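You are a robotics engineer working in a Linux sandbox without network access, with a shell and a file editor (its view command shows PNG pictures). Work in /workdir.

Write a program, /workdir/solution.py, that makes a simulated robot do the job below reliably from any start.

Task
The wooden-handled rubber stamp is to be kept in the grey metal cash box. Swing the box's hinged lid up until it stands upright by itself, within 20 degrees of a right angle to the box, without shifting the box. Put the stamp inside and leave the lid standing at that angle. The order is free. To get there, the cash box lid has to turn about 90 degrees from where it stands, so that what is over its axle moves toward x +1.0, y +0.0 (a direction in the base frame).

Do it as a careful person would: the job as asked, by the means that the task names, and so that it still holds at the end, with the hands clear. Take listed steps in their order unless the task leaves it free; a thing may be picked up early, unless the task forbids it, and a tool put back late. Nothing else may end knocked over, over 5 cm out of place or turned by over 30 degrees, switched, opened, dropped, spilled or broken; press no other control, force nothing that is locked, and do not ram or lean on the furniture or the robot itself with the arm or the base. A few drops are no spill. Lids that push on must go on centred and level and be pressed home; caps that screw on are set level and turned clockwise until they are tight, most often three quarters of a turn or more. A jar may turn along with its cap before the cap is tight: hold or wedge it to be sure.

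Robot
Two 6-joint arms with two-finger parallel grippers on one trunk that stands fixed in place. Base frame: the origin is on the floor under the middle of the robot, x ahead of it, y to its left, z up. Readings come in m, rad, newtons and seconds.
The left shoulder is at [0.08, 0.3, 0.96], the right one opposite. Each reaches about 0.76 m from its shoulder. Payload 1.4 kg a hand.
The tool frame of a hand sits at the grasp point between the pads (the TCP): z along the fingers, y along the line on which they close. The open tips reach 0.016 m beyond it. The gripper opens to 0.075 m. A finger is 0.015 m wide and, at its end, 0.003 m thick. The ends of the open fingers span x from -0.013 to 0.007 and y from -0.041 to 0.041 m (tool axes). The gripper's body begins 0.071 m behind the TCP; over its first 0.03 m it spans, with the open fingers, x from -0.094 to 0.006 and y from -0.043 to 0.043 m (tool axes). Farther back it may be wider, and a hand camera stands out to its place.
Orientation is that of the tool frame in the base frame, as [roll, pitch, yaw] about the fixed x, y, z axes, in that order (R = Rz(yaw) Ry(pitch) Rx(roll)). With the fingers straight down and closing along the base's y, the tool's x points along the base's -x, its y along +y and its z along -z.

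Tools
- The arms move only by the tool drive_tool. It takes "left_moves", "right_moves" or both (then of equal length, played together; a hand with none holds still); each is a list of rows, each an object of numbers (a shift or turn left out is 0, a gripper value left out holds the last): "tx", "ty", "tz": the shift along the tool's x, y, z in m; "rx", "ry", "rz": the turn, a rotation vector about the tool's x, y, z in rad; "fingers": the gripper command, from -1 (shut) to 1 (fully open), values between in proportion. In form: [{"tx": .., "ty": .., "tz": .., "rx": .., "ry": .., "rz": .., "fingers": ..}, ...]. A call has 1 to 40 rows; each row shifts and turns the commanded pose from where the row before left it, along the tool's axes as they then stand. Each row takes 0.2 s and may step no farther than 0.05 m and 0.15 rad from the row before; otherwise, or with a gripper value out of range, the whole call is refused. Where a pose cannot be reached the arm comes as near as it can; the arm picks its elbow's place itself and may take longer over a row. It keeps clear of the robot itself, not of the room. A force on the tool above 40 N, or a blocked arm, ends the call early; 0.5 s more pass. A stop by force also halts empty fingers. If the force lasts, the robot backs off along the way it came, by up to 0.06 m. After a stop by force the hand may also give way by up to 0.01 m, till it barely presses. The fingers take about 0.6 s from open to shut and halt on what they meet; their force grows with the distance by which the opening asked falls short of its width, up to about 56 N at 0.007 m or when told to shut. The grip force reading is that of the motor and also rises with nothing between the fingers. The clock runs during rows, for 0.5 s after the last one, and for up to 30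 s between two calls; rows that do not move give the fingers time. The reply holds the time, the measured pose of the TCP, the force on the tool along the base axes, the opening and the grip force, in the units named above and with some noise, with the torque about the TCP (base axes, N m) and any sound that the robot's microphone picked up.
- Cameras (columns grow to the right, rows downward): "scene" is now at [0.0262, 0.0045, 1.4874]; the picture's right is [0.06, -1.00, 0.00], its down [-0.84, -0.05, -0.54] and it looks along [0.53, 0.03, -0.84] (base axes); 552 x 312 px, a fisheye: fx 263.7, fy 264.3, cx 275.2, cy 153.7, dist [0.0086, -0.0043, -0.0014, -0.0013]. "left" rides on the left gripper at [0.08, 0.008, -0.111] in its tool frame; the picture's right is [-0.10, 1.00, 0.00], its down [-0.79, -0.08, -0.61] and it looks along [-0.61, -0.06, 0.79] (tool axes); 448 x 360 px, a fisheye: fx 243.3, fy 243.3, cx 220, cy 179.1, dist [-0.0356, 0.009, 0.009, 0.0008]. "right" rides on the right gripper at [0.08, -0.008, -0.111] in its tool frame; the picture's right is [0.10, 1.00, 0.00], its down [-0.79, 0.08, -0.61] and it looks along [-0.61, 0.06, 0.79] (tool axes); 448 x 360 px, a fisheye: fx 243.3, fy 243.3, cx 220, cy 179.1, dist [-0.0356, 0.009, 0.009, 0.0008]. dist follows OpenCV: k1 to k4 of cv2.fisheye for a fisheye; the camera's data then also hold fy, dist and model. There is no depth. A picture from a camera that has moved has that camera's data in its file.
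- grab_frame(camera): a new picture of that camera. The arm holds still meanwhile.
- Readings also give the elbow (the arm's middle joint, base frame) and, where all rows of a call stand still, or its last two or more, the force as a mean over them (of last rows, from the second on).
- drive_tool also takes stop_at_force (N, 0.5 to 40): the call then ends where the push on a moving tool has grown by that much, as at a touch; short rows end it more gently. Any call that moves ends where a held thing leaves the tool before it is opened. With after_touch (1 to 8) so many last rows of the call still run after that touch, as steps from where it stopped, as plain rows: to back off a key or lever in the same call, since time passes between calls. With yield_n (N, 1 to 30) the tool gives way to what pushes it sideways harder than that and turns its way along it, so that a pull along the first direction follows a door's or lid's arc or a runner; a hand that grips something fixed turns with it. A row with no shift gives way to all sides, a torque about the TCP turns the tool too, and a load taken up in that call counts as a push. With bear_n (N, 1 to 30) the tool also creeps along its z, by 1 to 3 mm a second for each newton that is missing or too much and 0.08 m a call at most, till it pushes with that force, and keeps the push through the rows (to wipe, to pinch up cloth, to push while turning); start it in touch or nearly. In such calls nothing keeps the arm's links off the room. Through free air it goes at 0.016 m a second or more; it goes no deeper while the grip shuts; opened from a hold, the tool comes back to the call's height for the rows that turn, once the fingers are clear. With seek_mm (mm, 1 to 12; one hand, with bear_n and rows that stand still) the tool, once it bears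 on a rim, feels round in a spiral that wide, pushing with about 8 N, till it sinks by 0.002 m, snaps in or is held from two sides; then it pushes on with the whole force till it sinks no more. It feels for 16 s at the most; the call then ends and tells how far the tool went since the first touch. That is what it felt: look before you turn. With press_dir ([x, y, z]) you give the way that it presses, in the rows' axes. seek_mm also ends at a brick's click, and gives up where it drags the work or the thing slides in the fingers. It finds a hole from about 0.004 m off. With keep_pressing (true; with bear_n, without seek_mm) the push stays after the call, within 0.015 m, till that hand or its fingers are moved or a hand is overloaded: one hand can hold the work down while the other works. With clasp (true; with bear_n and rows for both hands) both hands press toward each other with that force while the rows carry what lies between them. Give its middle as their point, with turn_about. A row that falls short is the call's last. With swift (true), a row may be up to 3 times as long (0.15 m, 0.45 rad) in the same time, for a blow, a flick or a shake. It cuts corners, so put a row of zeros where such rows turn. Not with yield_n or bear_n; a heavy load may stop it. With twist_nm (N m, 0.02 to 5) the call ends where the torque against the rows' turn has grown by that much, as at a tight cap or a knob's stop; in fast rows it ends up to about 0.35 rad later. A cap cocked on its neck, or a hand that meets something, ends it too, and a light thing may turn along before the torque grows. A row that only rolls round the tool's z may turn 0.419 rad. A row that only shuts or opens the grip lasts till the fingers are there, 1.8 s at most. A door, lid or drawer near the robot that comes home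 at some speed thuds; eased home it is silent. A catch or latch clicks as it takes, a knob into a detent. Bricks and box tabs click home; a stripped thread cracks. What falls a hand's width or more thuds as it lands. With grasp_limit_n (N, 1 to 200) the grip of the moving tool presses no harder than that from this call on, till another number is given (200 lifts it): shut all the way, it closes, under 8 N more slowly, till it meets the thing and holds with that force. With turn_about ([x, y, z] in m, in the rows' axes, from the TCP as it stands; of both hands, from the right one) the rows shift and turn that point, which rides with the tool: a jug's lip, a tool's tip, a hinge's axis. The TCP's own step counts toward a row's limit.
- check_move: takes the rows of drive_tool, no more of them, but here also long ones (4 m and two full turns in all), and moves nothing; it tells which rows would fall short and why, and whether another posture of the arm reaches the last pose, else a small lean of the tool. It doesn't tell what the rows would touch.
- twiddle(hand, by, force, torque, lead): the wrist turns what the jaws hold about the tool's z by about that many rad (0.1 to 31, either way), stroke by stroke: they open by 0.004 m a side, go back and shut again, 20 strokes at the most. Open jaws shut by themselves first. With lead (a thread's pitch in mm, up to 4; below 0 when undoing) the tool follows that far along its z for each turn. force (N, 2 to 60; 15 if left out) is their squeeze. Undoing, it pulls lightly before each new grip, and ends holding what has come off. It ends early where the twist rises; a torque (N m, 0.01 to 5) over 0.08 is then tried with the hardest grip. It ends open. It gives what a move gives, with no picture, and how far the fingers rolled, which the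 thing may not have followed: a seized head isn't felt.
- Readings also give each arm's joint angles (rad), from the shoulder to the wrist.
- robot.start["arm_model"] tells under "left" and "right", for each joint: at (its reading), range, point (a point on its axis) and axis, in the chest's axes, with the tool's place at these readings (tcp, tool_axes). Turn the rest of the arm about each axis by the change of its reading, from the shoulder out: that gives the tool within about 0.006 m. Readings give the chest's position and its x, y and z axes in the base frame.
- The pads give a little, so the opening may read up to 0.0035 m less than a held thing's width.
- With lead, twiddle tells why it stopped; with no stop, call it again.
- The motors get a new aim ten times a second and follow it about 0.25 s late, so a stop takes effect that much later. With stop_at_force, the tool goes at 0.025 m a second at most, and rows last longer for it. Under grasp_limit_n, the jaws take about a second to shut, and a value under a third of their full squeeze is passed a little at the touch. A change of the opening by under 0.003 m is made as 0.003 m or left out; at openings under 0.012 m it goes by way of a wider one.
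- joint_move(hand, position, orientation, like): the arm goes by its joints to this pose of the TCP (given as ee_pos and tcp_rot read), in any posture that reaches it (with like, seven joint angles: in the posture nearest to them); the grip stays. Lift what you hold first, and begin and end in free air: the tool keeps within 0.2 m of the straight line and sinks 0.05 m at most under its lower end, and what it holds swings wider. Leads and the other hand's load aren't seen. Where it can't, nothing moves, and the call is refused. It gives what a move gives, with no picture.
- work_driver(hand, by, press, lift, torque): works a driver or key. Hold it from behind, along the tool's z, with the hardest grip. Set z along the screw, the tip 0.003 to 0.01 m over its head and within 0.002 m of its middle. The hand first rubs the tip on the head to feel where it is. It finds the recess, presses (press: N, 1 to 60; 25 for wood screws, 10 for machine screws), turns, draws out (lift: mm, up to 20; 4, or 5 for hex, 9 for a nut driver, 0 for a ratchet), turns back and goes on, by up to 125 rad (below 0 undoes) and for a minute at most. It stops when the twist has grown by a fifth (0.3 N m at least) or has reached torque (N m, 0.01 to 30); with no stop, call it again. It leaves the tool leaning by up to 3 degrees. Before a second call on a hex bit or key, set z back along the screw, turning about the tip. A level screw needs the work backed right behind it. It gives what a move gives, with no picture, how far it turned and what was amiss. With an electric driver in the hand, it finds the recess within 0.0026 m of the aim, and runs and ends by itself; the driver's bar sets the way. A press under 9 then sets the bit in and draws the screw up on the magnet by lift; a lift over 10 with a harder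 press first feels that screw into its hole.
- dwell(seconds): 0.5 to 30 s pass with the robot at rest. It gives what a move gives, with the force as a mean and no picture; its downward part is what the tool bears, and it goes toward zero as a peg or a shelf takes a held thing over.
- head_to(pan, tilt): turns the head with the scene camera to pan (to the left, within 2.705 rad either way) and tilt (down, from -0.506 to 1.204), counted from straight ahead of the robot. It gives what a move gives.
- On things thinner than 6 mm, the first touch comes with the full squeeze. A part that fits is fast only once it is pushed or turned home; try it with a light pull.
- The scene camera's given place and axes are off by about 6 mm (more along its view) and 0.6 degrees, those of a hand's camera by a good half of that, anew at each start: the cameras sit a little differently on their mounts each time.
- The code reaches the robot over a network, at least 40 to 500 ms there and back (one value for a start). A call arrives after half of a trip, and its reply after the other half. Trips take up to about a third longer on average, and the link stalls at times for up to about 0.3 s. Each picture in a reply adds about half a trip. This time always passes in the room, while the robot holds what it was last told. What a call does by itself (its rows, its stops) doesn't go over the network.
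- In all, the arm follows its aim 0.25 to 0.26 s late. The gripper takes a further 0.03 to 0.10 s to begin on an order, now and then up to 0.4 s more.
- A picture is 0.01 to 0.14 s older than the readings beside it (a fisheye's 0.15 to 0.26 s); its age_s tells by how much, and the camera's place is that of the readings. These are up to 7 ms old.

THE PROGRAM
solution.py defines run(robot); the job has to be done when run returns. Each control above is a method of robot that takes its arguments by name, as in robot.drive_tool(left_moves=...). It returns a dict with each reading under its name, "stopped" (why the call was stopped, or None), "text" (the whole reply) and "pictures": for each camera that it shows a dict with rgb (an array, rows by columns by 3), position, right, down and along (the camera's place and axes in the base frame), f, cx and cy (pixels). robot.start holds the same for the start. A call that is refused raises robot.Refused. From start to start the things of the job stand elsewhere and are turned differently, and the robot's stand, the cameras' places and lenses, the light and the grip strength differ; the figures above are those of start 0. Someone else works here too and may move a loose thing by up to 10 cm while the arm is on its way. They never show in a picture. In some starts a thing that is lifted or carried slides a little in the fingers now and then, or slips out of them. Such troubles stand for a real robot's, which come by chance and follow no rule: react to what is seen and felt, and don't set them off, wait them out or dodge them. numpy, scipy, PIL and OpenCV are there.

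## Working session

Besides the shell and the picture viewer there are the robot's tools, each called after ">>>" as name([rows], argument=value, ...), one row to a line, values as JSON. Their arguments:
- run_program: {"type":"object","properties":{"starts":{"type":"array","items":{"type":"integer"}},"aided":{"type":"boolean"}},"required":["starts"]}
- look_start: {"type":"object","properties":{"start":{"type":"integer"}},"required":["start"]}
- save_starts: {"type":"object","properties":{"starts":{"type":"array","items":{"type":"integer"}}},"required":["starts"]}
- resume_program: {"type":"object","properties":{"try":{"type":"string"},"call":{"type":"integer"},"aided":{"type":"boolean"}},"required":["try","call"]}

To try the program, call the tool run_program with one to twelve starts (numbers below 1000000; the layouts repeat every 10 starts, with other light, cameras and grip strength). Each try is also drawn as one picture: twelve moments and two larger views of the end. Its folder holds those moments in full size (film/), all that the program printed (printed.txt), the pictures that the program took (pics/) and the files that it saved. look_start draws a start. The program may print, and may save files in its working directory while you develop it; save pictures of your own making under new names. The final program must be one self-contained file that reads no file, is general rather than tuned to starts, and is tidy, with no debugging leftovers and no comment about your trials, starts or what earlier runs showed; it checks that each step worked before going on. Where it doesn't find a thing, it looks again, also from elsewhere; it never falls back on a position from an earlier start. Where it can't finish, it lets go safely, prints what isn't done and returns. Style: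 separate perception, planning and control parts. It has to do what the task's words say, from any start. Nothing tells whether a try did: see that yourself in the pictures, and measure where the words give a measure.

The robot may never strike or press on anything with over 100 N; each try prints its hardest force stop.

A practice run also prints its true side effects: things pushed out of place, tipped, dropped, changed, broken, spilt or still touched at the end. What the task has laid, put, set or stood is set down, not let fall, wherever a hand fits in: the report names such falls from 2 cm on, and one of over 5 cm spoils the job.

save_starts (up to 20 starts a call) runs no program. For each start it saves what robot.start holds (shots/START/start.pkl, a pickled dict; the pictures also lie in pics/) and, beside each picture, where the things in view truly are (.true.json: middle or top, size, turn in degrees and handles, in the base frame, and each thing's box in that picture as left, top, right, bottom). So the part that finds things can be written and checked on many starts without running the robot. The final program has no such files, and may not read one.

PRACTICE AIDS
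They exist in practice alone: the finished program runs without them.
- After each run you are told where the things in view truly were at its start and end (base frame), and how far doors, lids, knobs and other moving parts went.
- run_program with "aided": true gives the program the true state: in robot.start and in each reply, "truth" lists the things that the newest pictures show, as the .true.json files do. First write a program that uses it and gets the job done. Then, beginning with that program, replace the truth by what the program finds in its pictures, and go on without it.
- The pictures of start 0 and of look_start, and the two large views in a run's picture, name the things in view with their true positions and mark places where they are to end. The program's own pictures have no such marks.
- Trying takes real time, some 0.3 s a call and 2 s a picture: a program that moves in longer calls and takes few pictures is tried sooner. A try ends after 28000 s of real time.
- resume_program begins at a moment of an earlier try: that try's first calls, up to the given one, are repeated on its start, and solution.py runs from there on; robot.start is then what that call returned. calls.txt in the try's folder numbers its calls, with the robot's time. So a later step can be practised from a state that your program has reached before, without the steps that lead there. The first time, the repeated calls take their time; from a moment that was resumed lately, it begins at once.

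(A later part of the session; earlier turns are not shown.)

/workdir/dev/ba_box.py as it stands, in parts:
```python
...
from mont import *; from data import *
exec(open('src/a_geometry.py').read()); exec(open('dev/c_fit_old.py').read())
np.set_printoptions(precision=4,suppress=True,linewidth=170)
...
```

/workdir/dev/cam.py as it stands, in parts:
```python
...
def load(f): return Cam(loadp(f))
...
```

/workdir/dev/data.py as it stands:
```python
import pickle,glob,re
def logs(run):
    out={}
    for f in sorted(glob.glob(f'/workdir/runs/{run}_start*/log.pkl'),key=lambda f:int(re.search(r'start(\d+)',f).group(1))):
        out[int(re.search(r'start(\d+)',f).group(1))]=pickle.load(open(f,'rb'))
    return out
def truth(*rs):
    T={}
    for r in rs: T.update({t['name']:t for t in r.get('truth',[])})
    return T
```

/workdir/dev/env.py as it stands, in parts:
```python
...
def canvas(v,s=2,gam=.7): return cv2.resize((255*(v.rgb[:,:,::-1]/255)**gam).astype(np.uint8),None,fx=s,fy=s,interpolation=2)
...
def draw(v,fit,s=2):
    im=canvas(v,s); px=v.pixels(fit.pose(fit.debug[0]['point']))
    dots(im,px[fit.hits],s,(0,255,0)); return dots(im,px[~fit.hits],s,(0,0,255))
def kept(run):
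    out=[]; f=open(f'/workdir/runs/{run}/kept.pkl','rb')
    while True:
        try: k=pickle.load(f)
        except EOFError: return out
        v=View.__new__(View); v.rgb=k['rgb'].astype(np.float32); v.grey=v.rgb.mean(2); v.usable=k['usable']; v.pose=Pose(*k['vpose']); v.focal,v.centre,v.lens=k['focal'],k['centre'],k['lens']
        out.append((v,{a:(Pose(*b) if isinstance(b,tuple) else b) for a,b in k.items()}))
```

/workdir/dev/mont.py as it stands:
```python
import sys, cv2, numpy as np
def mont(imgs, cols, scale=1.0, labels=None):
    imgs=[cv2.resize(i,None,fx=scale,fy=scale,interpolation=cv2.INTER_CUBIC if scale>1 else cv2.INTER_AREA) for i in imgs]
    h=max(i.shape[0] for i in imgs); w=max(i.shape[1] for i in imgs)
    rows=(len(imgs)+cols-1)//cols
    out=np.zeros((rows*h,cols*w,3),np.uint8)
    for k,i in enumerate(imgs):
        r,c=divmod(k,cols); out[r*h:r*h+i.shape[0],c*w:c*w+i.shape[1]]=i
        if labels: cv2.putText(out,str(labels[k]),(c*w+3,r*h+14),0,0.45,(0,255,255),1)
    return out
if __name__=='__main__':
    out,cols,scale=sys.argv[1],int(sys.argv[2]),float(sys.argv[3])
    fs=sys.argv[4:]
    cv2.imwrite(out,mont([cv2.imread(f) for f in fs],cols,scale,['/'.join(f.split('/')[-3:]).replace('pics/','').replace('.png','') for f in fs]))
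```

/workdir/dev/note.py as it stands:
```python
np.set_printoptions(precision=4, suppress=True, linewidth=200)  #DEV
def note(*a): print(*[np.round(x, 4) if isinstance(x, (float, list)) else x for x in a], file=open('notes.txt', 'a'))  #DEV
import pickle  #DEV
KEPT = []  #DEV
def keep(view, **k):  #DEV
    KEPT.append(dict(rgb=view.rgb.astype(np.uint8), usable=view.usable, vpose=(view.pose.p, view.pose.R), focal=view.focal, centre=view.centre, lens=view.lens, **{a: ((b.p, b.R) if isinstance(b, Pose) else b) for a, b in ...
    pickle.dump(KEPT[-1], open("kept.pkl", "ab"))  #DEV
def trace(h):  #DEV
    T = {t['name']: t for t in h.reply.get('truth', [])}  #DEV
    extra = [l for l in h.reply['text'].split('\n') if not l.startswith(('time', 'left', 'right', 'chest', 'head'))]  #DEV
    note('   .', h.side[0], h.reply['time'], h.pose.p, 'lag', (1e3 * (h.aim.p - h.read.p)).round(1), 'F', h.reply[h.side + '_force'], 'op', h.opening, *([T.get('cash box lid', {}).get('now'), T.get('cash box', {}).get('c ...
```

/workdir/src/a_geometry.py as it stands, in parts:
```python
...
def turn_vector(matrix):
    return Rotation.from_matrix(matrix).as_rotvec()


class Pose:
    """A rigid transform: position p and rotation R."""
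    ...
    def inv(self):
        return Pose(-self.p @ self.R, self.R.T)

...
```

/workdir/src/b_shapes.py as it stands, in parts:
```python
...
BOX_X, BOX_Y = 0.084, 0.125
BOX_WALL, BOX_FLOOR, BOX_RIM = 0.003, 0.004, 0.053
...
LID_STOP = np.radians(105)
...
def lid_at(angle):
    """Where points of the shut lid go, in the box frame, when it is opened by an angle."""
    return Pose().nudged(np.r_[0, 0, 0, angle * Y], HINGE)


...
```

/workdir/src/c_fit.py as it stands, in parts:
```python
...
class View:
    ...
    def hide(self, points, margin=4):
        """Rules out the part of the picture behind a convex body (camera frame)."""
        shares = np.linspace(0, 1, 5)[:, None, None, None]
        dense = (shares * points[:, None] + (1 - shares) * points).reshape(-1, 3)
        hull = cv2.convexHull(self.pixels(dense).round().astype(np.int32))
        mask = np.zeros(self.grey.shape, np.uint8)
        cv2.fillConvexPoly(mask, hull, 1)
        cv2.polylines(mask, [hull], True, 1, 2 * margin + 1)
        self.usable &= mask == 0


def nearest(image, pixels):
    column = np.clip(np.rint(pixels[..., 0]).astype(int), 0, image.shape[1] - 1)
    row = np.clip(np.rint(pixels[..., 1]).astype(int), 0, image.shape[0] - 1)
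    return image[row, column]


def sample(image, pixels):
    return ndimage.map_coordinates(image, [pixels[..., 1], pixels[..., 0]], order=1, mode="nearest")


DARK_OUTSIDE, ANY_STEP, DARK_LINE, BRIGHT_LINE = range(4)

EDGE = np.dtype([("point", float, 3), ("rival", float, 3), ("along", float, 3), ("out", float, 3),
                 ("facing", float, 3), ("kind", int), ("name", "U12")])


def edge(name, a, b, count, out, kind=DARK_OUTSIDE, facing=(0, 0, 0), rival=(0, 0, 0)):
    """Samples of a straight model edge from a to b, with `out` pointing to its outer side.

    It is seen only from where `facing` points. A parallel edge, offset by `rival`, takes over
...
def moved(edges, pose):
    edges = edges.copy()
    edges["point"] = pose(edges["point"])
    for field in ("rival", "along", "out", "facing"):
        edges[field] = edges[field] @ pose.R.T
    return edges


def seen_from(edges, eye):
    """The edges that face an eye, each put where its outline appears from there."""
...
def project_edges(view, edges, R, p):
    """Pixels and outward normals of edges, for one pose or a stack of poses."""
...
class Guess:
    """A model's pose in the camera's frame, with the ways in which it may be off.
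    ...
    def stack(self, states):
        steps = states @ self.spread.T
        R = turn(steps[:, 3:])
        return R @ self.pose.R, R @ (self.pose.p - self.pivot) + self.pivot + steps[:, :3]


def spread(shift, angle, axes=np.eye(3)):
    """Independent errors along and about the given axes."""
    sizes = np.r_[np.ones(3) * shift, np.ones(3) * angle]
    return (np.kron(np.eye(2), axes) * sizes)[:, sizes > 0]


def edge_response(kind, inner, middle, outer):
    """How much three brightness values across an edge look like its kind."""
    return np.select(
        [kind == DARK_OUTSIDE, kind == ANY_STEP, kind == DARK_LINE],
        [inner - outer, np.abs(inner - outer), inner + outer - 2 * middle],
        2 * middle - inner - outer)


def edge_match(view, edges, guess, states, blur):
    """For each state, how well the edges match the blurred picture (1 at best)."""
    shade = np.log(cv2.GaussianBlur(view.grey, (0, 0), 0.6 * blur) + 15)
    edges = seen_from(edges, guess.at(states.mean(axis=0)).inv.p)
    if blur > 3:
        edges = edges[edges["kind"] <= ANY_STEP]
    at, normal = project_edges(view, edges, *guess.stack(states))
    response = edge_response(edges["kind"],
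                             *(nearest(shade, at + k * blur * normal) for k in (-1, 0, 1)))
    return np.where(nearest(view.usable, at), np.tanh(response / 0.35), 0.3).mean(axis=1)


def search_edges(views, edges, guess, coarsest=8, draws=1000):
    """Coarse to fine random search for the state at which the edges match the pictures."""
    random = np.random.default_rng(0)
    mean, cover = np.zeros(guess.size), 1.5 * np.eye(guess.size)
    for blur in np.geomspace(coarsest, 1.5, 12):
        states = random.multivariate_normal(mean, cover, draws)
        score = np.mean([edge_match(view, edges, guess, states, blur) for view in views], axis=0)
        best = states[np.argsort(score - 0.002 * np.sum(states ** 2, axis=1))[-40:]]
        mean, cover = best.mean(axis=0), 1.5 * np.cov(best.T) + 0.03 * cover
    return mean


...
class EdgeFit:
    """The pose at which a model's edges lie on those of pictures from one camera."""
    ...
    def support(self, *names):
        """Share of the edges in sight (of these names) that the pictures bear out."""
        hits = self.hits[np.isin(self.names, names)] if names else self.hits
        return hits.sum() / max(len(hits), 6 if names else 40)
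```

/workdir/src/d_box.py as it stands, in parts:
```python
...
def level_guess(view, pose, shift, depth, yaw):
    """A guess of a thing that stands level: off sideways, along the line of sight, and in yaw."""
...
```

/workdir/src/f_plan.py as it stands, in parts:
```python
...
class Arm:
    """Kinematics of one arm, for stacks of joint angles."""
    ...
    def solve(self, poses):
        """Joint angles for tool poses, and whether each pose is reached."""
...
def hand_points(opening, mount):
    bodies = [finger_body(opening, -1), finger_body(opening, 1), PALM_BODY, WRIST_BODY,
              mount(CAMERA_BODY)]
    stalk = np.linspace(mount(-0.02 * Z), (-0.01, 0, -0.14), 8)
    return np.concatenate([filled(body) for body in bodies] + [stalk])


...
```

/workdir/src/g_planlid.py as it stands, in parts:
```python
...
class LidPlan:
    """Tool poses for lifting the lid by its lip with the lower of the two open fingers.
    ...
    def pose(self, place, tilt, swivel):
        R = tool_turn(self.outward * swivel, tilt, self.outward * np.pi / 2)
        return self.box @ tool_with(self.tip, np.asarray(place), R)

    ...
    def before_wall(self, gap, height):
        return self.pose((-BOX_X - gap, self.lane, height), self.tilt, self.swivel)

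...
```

View /workdir/view/a.png

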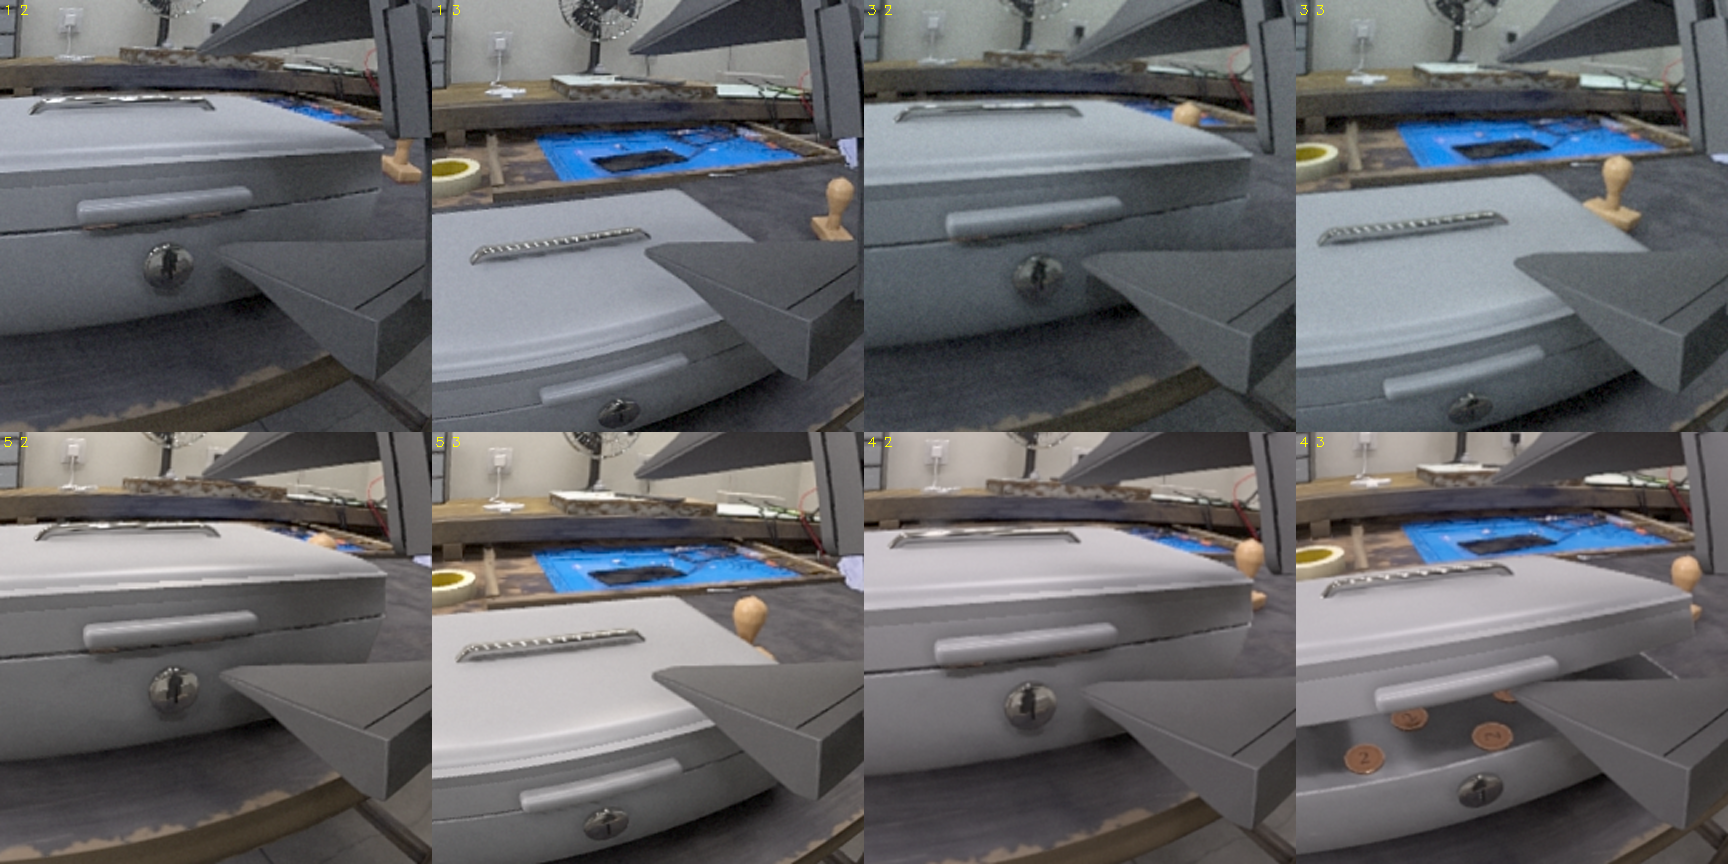

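```bash
cd /workdir && cat > /tmp/t.py <<'E'
import re,numpy as np
for s in (2,4,6,7,8,9,12):
    L=open(f'/workdir/runs/009_start{s}/notes.txt').read().split('\n')
    print('==',s,[l for l in L if l.startswith('plan')])
    out=[]
    for a,b in zip(L,L[1:]):
        if a.startswith('   .') and b.startswith('tip'):
            lag=re.search(r'lag \[(.*?)\]',a).group(1).split(); m=re.search(r'op \S+ (\S+) \[(\S+)',a); t=re.findall(r'-?\d+\.?\d*',b)
            out.append(f"a{float(t[3]):.0f} r{float(t[4]):.1f} L{float(m.group(1)):.0f} g{float(lag[0]):.0f},{float(lag[2]):.0f}")
    print(' | '.join(out))
E
python /tmp/t.py; cat > /tmp/t2.py <<'E'
exec(open('/workdir/dev/env.py').read())
st=pickle.load(open('shots/0/start.pkl','rb')); arm=Arm(st,'left'); print(arm.low,arm.high)
for b in ((.5,.15),(.55,.05),(.6,.15),(.6,.1)):
    p=LidPlan(arm,Pose((*b,.76)))
    for t in (74,78,82):
        p.tilt=np.radians(t); p.swivel=np.radians(8); q,ok=arm.solve([p.before_wall(.03,.036),p.before_wall(0,.045)]); print(b,t,ok,q[0].round(2), round(p.before_wall(.03,.036)(hand_points(.075,Pose((.08,0,-.111))))[:,2].min()-.76,3))
E
python /tmp/t2.py
```

```text
== 2 ['plan [74.  8.]']
a-3 r173.8 L-0 g3,4 | a0 r171.4 L-0 g3,5 | a1 r172.8 L1 g4,14 | a5 r172.7 L4 g5,16 | a11 r171.8 L10 g6,17 | a18 r170.6 L17 g7,17 | a25 r170.6 L24 g8,16 | a33 r171.2 L32 g8,14 | a43 r171.3 L42 g8,4 | a52 r172.0 L51 g7,-5 | a59 r160.1 L55 g4,-0 | a65 r150.0 L55 g4,4 | a73 r148.3 L62 g4,1 | a80 r147.5 L70 g3,-2 | a88 r146.0 L78 g2,-3 | a95 r146.4 L105 g2,-4 | a97 r143.6 L105 g2,-3
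== 4 ['plan [74.  8.]']
a-2 r171.9 L-0 g3,-3 | a-2 r172.3 L-0 g4,7 | a0 r172.6 L-0 g4,13 | a1 r175.0 L0 g7,23 | a3 r174.2 L3 g9,27 | a11 r170.9 L10 g10,26 | a17 r171.0 L16 g11,27 | a26 r170.9 L25 g10,22 | a35 r171.1 L35 g8,16 | a46 r171.0 L46 g6,4 | a55 r170.3 L55 g4,-4 | a64 r168.2 L63 g3,-9 | a69 r153.0 L62 g4,2 | a77 r151.9 L68 g2,-4 | a84 r148.6 L75 g2,-6 | a91 r144.4 L105 g3,-6 | a97 r145.8 L105 g4,-7
== 6 ['plan [74.  8.]']
a-3 r171.6 L-0 g2,0 | a-2 r171.3 L-0 g2,8 | a1 r172.5 L-0 g3,12 | a1 r173.9 L0 g4,23 | a5 r172.4 L4 g5,23 | a12 r171.9 L11 g7,22 | a19 r170.5 L18 g7,21 | a26 r170.2 L24 g8,22 | a34 r170.9 L33 g6,18 | a45 r171.8 L43 g6,7 | a53 r172.0 L52 g6,-2 | a62 r171.7 L62 g5,-9 | a68 r155.3 L59 g4,2 | a75 r153.3 L65 g4,-2 | a83 r149.4 L72 g4,-4 | a90 r146.9 L96 g3,-6 | a97 r145.0 L105 g4,-6
== 7 ['plan [74.  8.]']
a-2 r171.4 L-0 g1,-4 | a-2 r172.7 L-0 g2,7 | a1 r173.3 L-0 g4,12 | a1 r175.6 L0 g7,23 | a3 r174.7 L2 g10,30 | a8 r171.5 L7 g9,27 | a14 r170.1 L13 g9,28 | a22 r170.1 L21 g9,26 | a30 r170.4 L29 g8,22 | a39 r170.6 L38 g7,17 | a49 r171.1 L48 g6,6 | a58 r171.2 L57 g5,-2 | a67 r170.1 L66 g3,-8 | a72 r155.5 L64 g4,1 | a80 r153.9 L70 g3,-4 | a88 r148.2 L78 g2,-4 | a95 r144.4 L105 g2,-4 | a97 r147.6 L105 g2,-6
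== 8 ['plan [74.  8.]']
a-2 r170.3 L-0 g2,-2 | a-2 r171.3 L-0 g2,7 | a0 r172.6 L-0 g2,13 | a1 r174.9 L0 g5,23 | a4 r172.8 L4 g6,26 | a12 r171.3 L11 g7,24 | a19 r170.3 L18 g7,23 | a26 r170.5 L25 g8,22 | a34 r170.7 L33 g6,19 | a44 r170.7 L43 g6,9 | a53 r170.1 L52 g6,2 | a62 r169.7 L61 g4,-5 | a69 r163.0 L67 g3,-5 | a75 r154.0 L67 g4,-2 | a83 r151.2 L73 g3,-5 | a90 r146.3 L103 g2,-6 | a97 r145.7 L105 g3,-7
== 9 ['plan [74.  8.]']
a-3 r172.8 L-0 g4,2 | a-1 r171.6 L-0 g4,6 | a1 r173.1 L-0 g5,13 | a1 r175.7 L0 g8,23 | a5 r171.7 L5 g8,22 | a12 r169.8 L12 g8,23 | a20 r169.8 L19 g8,21 | a27 r170.3 L26 g8,20 | a35 r170.7 L34 g7,17 | a45 r170.9 L44 g7,8 | a54 r171.5 L53 g6,-2 | a63 r170.9 L62 g5,-9 | a68 r155.6 L60 g5,2 | a76 r153.1 L65 g6,-2 | a84 r148.7 L74 g3,-4 | a91 r145.0 L105 g4,-4 | a97 r144.8 L105 g4,-4
== 12 ['plan [74.  8.]']
a-3 r172.4 L-0 g3,4 | a0 r170.8 L-0 g3,6 | a1 r172.6 L1 g3,13 | a6 r172.8 L5 g4,13 | a11 r172.4 L10 g7,16 | a18 r169.8 L17 g7,18 | a25 r170.1 L24 g7,17 | a33 r170.7 L31 g7,15 | a42 r170.8 L41 g7,7 | a52 r171.5 L50 g6,-3 | a57 r158.5 L53 g5,5 | a64 r152.1 L55 g5,5 | a72 r149.1 L61 g4,2 | a79 r146.5 L69 g4,0 | a86 r146.8 L76 g4,-1 | a94 r145.9 L105 g4,-2 | a97 r146.1 L105 g3,-3
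[-2.5331 -1.4859  0.0849 -1.4859  0.0849 -2.0095] [2.9694 2.0095 3.0043 1.4859 3.0567 2.0095]
(0.5, 0.15) 74 [ True  True] [ 0.96  0.65  2.54 -1.06  2.6  -1.08] 0.031
(0.5, 0.15) 78 [ True  True] [ 0.98  0.74  2.55 -1.27  2.64 -1.17] 0.026
(0.5, 0.15) 82 [False  True] [ 0.99  0.85  2.55 -1.49  2.68 -1.28] 0.02
(0.55, 0.05) 74 [ True  True] [ 1.    0.81  2.04 -0.68  2.63 -1.03] 0.031
(0.55, 0.05) 78 [ True  True] [ 1.01  0.86  2.06 -0.87  2.68 -1.13] 0.026
(0.55, 0.05) 82 [ True  True] [ 1.02  0.93  2.07 -1.09  2.71 -1.26] 0.02
(0.6, 0.15) 74 [ True  True] [ 0.73  0.77  2.27 -1.05  2.39 -1.26] 0.031
(0.6, 0.15) 78 [ True  True] [ 0.74  0.83  2.28 -1.22  2.42 -1.33] 0.026
(0.6, 0.15) 82 [ True  True] [ 0.75  0.91  2.28 -1.39  2.45 -1.4 ] 0.02
(0.6, 0.1) 74 [ True  True] [ 0.82  0.81  2.1  -0.88  2.48 -1.19] 0.031
(0.6, 0.1) 78 [ True  True] [ 0.83  0.87  2.12 -1.05  2.51 -1.27] 0.026
(0.6, 0.1) 82 [ True  True] [ 0.84  0.94  2.12 -1.24  2.54 -1.36] 0.02
```

```bash
cd /workdir && cat > /tmp/t.py <<'E'
exec(open('/workdir/dev/env.py').read())
ims=[];lab=[]
for s in (2,4,8):
    K=[k for k in kept(f'009_start{s}') if k[1]['side']=='right']
    for i,(v,k) in enumerate(K):
        ims.append(np.rot90(canvas(v,1,0.9),2).copy()); lab.append(f'{s} {i}')
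cv2.imwrite('view/a.png',mont(ims,4,1.05,lab))
E
python /tmp/t.py
```

```text
(no output)
```

View /workdir/view/a.png

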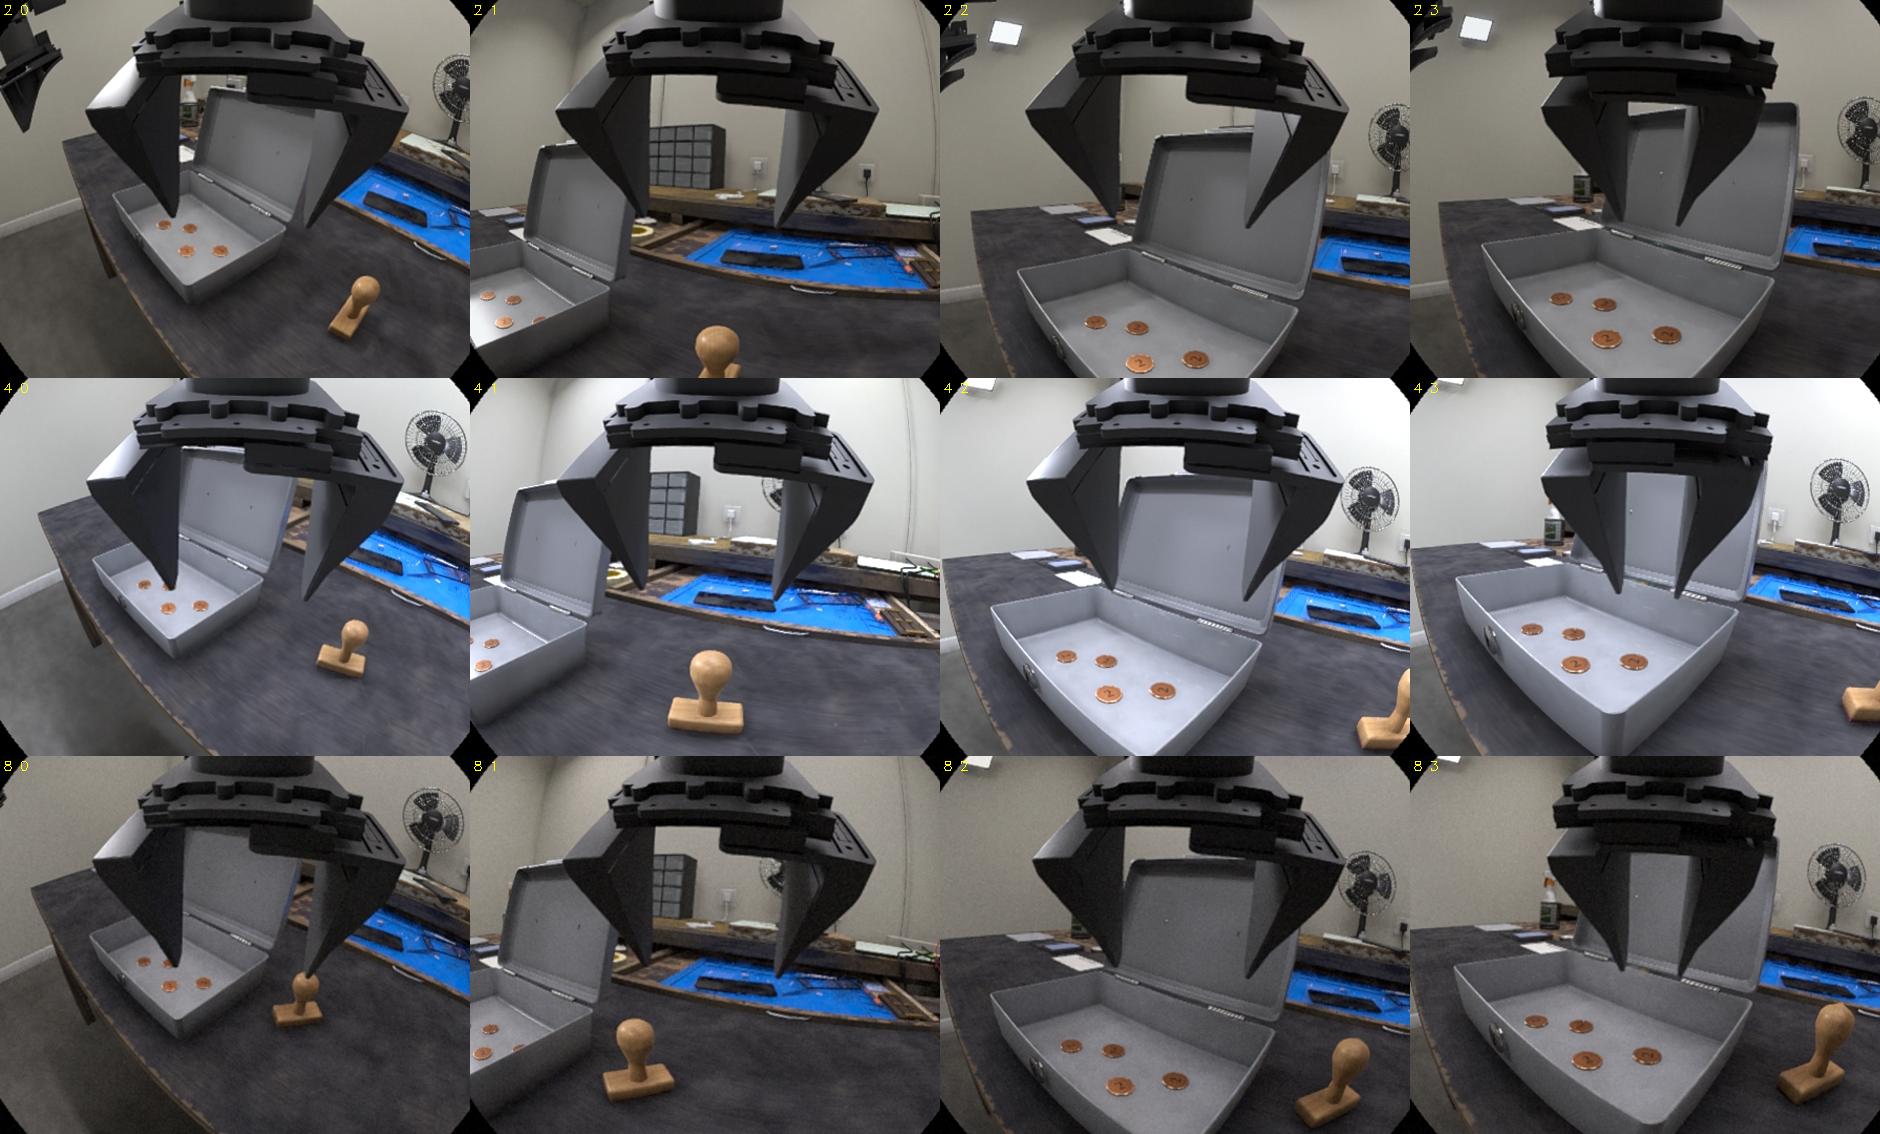

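```bash
cd /workdir && cat > /tmp/t.py <<'E'
exec(open('/workdir/dev/env.py').read())
def open_box_edges():
    rx, ry = BOX_X - 0.0008, BOX_Y - 0.0008
    body = [edge("of", (-BOX_X, -0.11, BOX_RIM), (-BOX_X, 0.11, BOX_RIM), 20, -X, rival=(0.002, 0, -0.051))]
    lid = []
    for s in (-1, 1):
        body += [edge(f"rx{s}", (s * rx, -0.11, BOX_RIM), (s * rx, 0.11, BOX_RIM), 24, s * X, BRIGHT_LINE),
                 edge(f"ry{s}", (-0.072, s * ry, BOX_RIM), (0.072, s * ry, BOX_RIM), 18, s * Y, BRIGHT_LINE),
                 edge(f"oy{s}", (-0.072, s * BOX_Y, BOX_RIM), (0.072, s * BOX_Y, BOX_RIM), 16, s * Y, rival=(0, -s*0.002, -0.051))]
        lid += [edge(f"ly{s}", (-0.072, s * BOX_Y, 0.054), (0.072, s * BOX_Y, 0.054), 14, s * Y, ANY_STEP, rival=(0, 0, 0.0216)),
                edge(f"lry{s}", (-0.072, s * ry, 0.054), (0.072, s * ry, 0.054), 14, s * Y, BRIGHT_LINE),
                edge(f"lrx{s}", (s * rx, -0.11, .054), (s * rx, 0.11, .054), 16, s * X, BRIGHT_LINE),
                edge(f"lt", (-BOX_X, s*0.045, .054), (-BOX_X, s*0.11, .054), 8, -X, ANY_STEP, rival=(0, 0, 0.0216))]
    return np.concatenate(body + [moved(np.concatenate(lid), lid_at(LID_STOP))])
E=open_box_edges()
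ims=[];lab=[];stat={}
for s in (2,4,6,7,8,9,12):
    K=kept(f'009_start{s}'); box=[k for v,k in K if k['side']=='scene'][0]['box']
    for i,(v,k) in enumerate(K[-6:]):
        if k['side']=='scene': g=level_guess(v,box,0.01,0,0.05)
        else: g=Guess((k['pose']@k['mount']).inv@box,spread(0.014,0.06),k['mount'].inv.p)
        fit=EdgeFit([v],E,g,search_edges([v],E,g,8 if k['side']!='scene' else 3))
        if k['side']=='scene': out=1e3*((v.pose@fit.pose).p-box.p),
        else:
            p=box@fit.pose.inv@k['mount'].inv; out=1e3*(p.p-k['read'].p),np.degrees(turn_vector(k['read'].R.T@p.R))
        print(s,i,k['side'][0],round(fit.support(),2),*[o.round(1) for o in out])
        for n in set(fit.names):
            m=fit.names==n; stat.setdefault((n,k['side'][0]),[]).append(np.c_[fit.hits[m],fit.debug[4][m],fit.debug[3][m]])
        if s in (4,8): ims.append(draw(v,fit,1)); lab.append(f'{s} {i}')
for n in sorted(set(a for a,b in stat)):
    print(n.ljust(6),*[f"| {c} hit {a[:,0].mean():.2f} off {np.median(a[a[:,2]>.3,1]):5.2f}" for c in 'rls' if (n,c) in stat for a in [np.concatenate(stat[n,c])]])
cv2.imwrite('view/a.png',mont(ims,4,0.9,lab))
E
python /tmp/t.py
```

```text
2 0 l 0.67 [10.8  7.1 11.8] [0.9 2.4 1.1]
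2 1 s 0.76 [ 2.6  2.5 -0. ]
2 2 r 0.5 [-16.4 -52.1  12.6] [ 1.2 -4.7  2.8]
2 3 r 0.54 [ 17.9 -16.6  33.3] [0.3 2.4 1.7]
2 4 r 0.59 [ 4.5  4.7 15.6] [ 1.6 -0.8  3.2]
2 5 r 0.35 [-11.1   4.2  -4.3] [ 2.3 -1.4  3.4]
4 0 l 0.73 [ -7.4 -11.7   5.3] [-0.3 -1.1 -4. ]
4 1 s 0.75 [ 2.   0.9 -0. ]
4 2 r 0.47 [-19.9 -26.   14.9] [ 4.5  3.9 -0.6]
4 3 r 0.61 [ 16.8 -28.7  10.5] [ 0.5  7.3 -4.1]
4 4 r 0.32 [-13.1 -41.5  -5.8] [ 3.3  0.6 -2.4]
4 5 r 0.6 [  8.4 -19.9 -19.7] [-1.7  6.7  0.3]
6 0 l 0.74 [12.9  9.4  4.3] [1.1 2.4 1.7]
6 1 s 0.75 [1.9 1.  0. ]
6 2 r 0.39 [-25.9 -16.1   4.5] [ 0.4 -6.  -0.9]
6 3 r 0.54 [-17.   -7.4   7.8] [-0.  -2.2  1.4]
6 4 r 0.54 [-16.3  -2.3   8.3] [-2.5 -1.8  0.3]
6 5 r 0.45 [-17.6  -2.4 -20.4] [  1.4 -11.6  -3.8]
7 0 l 0.74 [ 5.3  0.5 11.1] [0.4 0.5 3.9]
7 1 s 0.79 [ 2.6  1.1 -0. ]
7 2 r 0.43 [ 12.8 -51.3 -21.9] [ -4.1  -7.1 -10.5]
7 3 r 0.56 [ 21.2 -18.2  25.1] [-1.   4.4 -7.4]
7 4 r 0.58 [ 4.3 -0.3  8.8] [ 1.3  2.8 -4.4]
7 5 r 0.39 [-3.3 -0.3  0. ] [-2.2  9.5 -0.5]
8 0 l 0.73 [-1.2 -0.   4.6] [-1.  -1.  -2.8]
8 1 s 0.8 [1.1 1.1 0. ]
8 2 r 0.42 [-27.5  -9.8  26.3] [ 8.2  2.  -0.1]
8 3 r 0.43 [-47.7 -33.4 -46.4] [ 2.7 -1.1  4.7]
8 4 r 0.38 [-13.9  -0.    1.8] [ 7.4 -1.  -3. ]
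8 5 r 0.58 [ 11.2  -6.4 -12.5] [-0.1  5.4  1.4]
9 0 l 0.69 [ 9.  -6.   7.6] [-0.2  2.4  1.5]
9 1 s 0.83 [3.5 1.4 0. ]
9 2 r 0.37 [-11.6 -29.4 -10.8] [ 3.7 -1.9  0.7]
9 3 r 0.56 [ 24.2 -29.7  14.9] [ 0.8  7.1 -1.5]
9 4 r 0.31 [  8.3 -17.3 -37.9] [ 5.3 -2.8 -3.6]
9 5 r 0.6 [ 14.  -13.7  -9.3] [1.2 7.3 3.1]
12 0 l 0.74 [-0.7  7.   1.5] [1.3 2.1 1.6]
12 1 s 0.8 [ 1.5  1.9 -0. ]
12 2 r 0.47 [-40.8 -55.6  14.5] [ 3.2 -3.1  3.2]
12 3 r 0.52 [  6.1 -19.7  27.2] [0.5 2.  0.8]
12 4 r 0.34 [-27.   -0.3 -36.4] [ 6.7 -8.3 -0.5]
12 5 r 0.27 [-37.    6.4   1.7] [3.  2.2 5.7]
lrx-1  | r hit 0.47 off -0.11 | l hit 1.00 off -0.16 | s hit 0.72 off -0.54
lrx1   | r hit 0.23 off  0.38 | l hit 0.63 off  0.65 | s hit 0.26 off  0.74
lry-1  | r hit 0.34 off  0.08 | l hit 0.94 off  0.38 | s hit 0.77 off  0.52
lry1   | r hit 0.62 off -0.47 | l hit 0.94 off  0.34 | s hit 0.98 off -0.21
lt     | r hit 0.64 off  0.15 | l hit 0.00 off  1.59 | s hit 0.74 off  0.48
ly-1   | r hit 0.65 off  0.00 | l hit 0.94 off -0.45 | s hit 0.87 off -0.26
ly1    | r hit 0.52 off  0.72 | l hit 0.60 off -0.39 | s hit 0.39 off  0.75
of     | r hit 0.83 off -0.00 | l hit 0.20 off  1.27 | s hit 0.85 off  0.55
oy-1   | r hit 0.61 off  0.25 | l hit 0.80 off -0.52 | s hit 0.96 off -0.53
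oy1    | r hit 0.45 off -0.46 | l hit 0.98 off -0.70 | s hit 1.00 off -0.52
rx-1   | r hit 0.27 off -0.14 | l hit 0.99 off -0.43 | s hit 0.97 off -0.23
rx1    | r hit 0.40 off  0.01 | l hit 0.39 off  1.34 | s hit 0.46 off  1.18
ry-1   | r hit 0.33 off -0.22 | l hit 0.92 off  0.28 | s hit 1.00 off  0.26
ry1    | r hit 0.43 off  0.46 | l hit 1.00 off  0.23 | s hit 0.98 off  0.50
```

View /workdir/view/a.png

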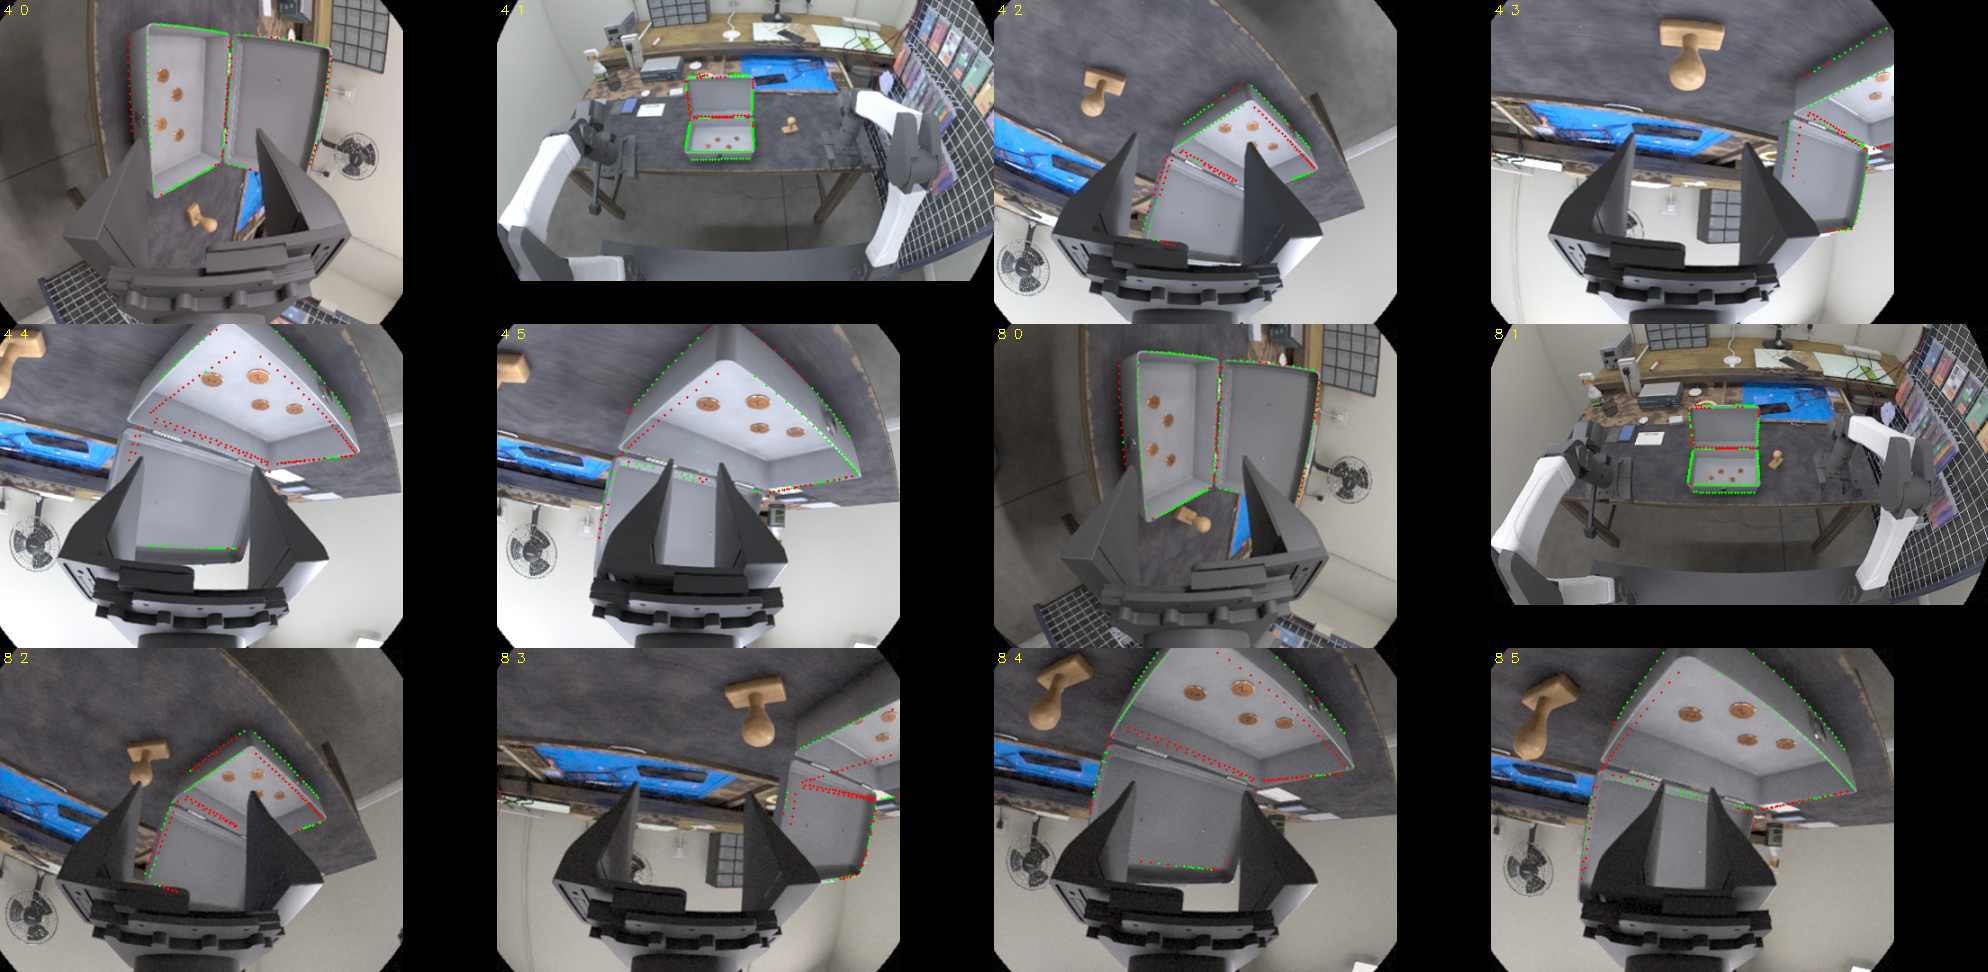

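```bash
cd /workdir && python - <<'E'
s=open('src/c_fit.py').read()
old=s[s.index('def edge_match('):s.index('def search_edges(')]
new='''def edge_match(view, edges, guess, states, blur):
    """For each state, how well the edges match the picture within `blur` pixels (1 at best)."""
    shade = np.log(cv2.GaussianBlur(view.grey, (0, 0), 0.6 * blur) + 15)
    edges = seen_from(edges, guess.at(states.mean(axis=0)).inv.p)
    if blur > 3:
        edges = edges[edges["kind"] != DARK_LINE]
    at, normal = project_edges(view, edges, *guess.stack(states))
    across = [nearest(shade, at + k * blur * normal) for k in (-1, 0, 1)]
    match = np.tanh(edge_response(edges["kind"], *across) / 0.35)
    thin = edges["kind"] == BRIGHT_LINE
    if thin.any():
        match[:, thin] = 1 / (1 + (view.line_distance(at[:, thin], normal[:, thin]) / blur) ** 2)
    return np.where(nearest(view.usable, at), match, 0.3).mean(axis=1)


'''
s=s.replace(old,new)
s=s.replace('''        self.usable &= mask == 0

''','''        self.usable &= mask == 0

    @functools.cached_property
    def line_maps(self):
        """For eight directions, each pixel's distance from a thin bright line across it."""
        shade = np.log(self.grey + 15)
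        row, column = np.mgrid[-9:10, -9:10]
        maps = []
        for angle in np.arange(8) * np.pi / 8:
            across = column * np.cos(angle) + row * np.sin(angle)
            along = row * np.cos(angle) - column * np.sin(angle)
            strips = [np.exp(-(across - offset) ** 2 - (along / 4.5) ** 2) for offset in (-2.5, 0, 2.5)]
            before, on, after = (cv2.filter2D(shade, -1, strip / strip.sum()) for strip in strips)
            line = (on > np.maximum(before, after) + 0.02) & (2 * on > before + after + 0.11)
            maps.append(cv2.distanceTransform(np.uint8(~line), cv2.DIST_L2, 3))
        return np.stack(maps, axis=-1)

    def line_distance(self, pixels, normals):
        direction = np.rint(np.arctan2(normals[..., 1], normals[..., 0]) * 8 / np.pi).astype(int) % 8
        return nearest(self.line_maps, pixels, direction)

''')
s=s.replace('''def nearest(image, pixels):''','def nearest(image, pixels, *layer):').replace('return image[row, column]','return image[(row, column, *layer)]')
open('src/c_fit.py','w').write(s)
s=open('src/a_geometry.py').read(); open('src/a_geometry.py','w').write('import functools\n'+s)
E
time python /tmp/t.py
```

```text
2 0 l 0.7 [10.7  7.2 11.7] [0.9 2.4 1.1]
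2 1 s 0.72 [ 2.6  2.5 -0. ]
2 2 r 0.63 [ 6.2 -0.6 27.4] [3.  0.8 2.8]
2 3 r 0.51 [ 26.6 -12.8  32.5] [-0.5  2.6  0.9]
2 4 r 0.58 [ 5.3  3.5 15.2] [ 1.1 -0.8  3. ]
2 5 r 0.61 [ 2.8  5.2 19.2] [2.  0.7 3.4]
4 0 l 0.73 [ -7.4 -11.7   5.4] [-0.3 -1.1 -4. ]
4 1 s 0.76 [ 2.   0.9 -0. ]
4 2 r 0.6 [  1.6 -20.9   1.9] [ 0.9  5.5 -0.7]
4 3 r 0.57 [-19.2 -18.4  12.1] [ 6.2  3.7 -2.5]
4 4 r 0.62 [  2.  -17.3  -6. ] [ 2.   6.7 -1.4]
4 5 r 0.62 [  0.6 -19.8  -8.2] [ 1.7  6.3 -1.3]
6 0 l 0.74 [12.9  9.3  4.3] [1.1 2.5 1.7]
6 1 s 0.75 [2. 1. 0.]
6 2 r 0.57 [ 3.2 -0.8 22.8] [ 0.5 -1.1 -0.7]
6 3 r 0.61 [ 7.7  3.3 11.1] [-1.3 -2.6 -0.8]
6 4 r 0.54 [ 3.   4.9 15.8] [-0.1 -0.6 -0.3]
6 5 r 0.61 [ 1.6  3.2 17.7] [-0.1  0.  -0.3]
7 0 l 0.72 [ 5.3  0.7 10.9] [0.4 0.4 3.9]
7 1 s 0.79 [ 2.7  1.2 -0. ]
7 2 r 0.61 [ 3.9 -4.2 18.2] [ 1.   2.7 -4.2]
7 3 r 0.54 [  2.  -11.4  16.4] [ 0.7  2.8 -5.2]
7 4 r 0.53 [ 4.8 -1.   7.4] [ 1.   2.5 -4.3]
7 5 r 0.69 [ 2.9 -1.7  9.4] [ 1.3  3.4 -4.1]
8 0 l 0.71 [-1.2  0.   4.7] [-0.9 -1.  -2.8]
8 1 s 0.79 [1.1 1.1 0. ]
8 2 r 0.62 [ 3.6 -5.1  7. ] [ 2.7  4.4 -0.4]
8 3 r 0.5 [ 13.3 -16.    9.9] [ 1.   6.5 -2. ]
8 4 r 0.55 [ 5.4 -1.1 -0.9] [ 3.3  5.  -0.3]
8 5 r 0.57 [ 3.6 -3.  -1.4] [ 3.4  5.1 -0.1]
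9 0 l 0.7 [ 8.8 -6.3  7.7] [-0.2  2.5  1.5]
9 1 s 0.82 [3.4 1.3 0. ]
9 2 r 0.62 [  8.9 -17.    5.5] [1.7 4.9 1.8]
9 3 r 0.49 [ -9.5 -18.1  14.7] [6.1 3.2 0. ]
9 4 r 0.56 [ 11.9 -14.   -2.4] [2.3 6.2 1.5]
9 5 r 0.6 [ 10.  -16.2  -3.1] [2.2 5.7 1.6]
12 0 l 0.74 [-0.7  6.8  1.5] [1.3 2.1 1.6]
12 1 s 0.79 [ 1.6  1.9 -0. ]
12 2 r 0.66 [-7.9 -5.3 14.5] [2.1 0.4 3.8]
12 3 r 0.54 [  5.8 -19.6  27. ] [0.5 2.  0.8]
12 4 r 0.51 [-10.3   4.   11.1] [2.5 0.9 3.5]
12 5 r 0.54 [-12.8   2.6   9.4] [2.7 0.5 3.5]
lrx-1  | r hit 0.50 off -0.50 | l hit 1.00 off -0.15 | s hit 0.71 off -0.54
lrx1   | r hit 0.28 off  0.13 | l hit 0.62 off  0.63 | s hit 0.23 off  0.76
lry-1  | r hit 0.59 off -0.26 | l hit 0.94 off  0.37 | s hit 0.74 off  0.52
lry1   | r hit 0.72 off -0.30 | l hit 1.00 off  0.33 | s hit 0.97 off -0.22
lt     | r hit 0.42 off  0.93 | l hit 0.00 off  1.62 | s hit 0.75 off  0.49
ly-1   | r hit 0.58 off  0.00 | l hit 0.94 off -0.42 | s hit 0.85 off -0.25
ly1    | r hit 0.54 off  0.76 | l hit 0.57 off -0.37 | s hit 0.38 off  0.74
of     | r hit 0.66 off  0.53 | l hit 0.19 off  1.31 | s hit 0.86 off  0.54
oy-1   | r hit 0.58 off  0.74 | l hit 0.76 off -0.50 | s hit 0.99 off -0.51
oy1    | r hit 0.56 off -0.52 | l hit 0.97 off -0.70 | s hit 0.98 off -0.51
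rx-1   | r hit 0.66 off -0.64 | l hit 0.98 off -0.44 | s hit 0.96 off -0.24
rx1    | r hit 0.56 off -0.03 | l hit 0.39 off  1.43 | s hit 0.45 off  1.21
ry-1   | r hit 0.68 off -0.28 | l hit 0.93 off  0.27 | s hit 1.00 off  0.26
ry1    | r hit 0.68 off  0.51 | l hit 1.00 off  0.23 | s hit 0.96 off  0.50
real	1m3.279s
user	1m3.221s
sys	0m0.208s
```

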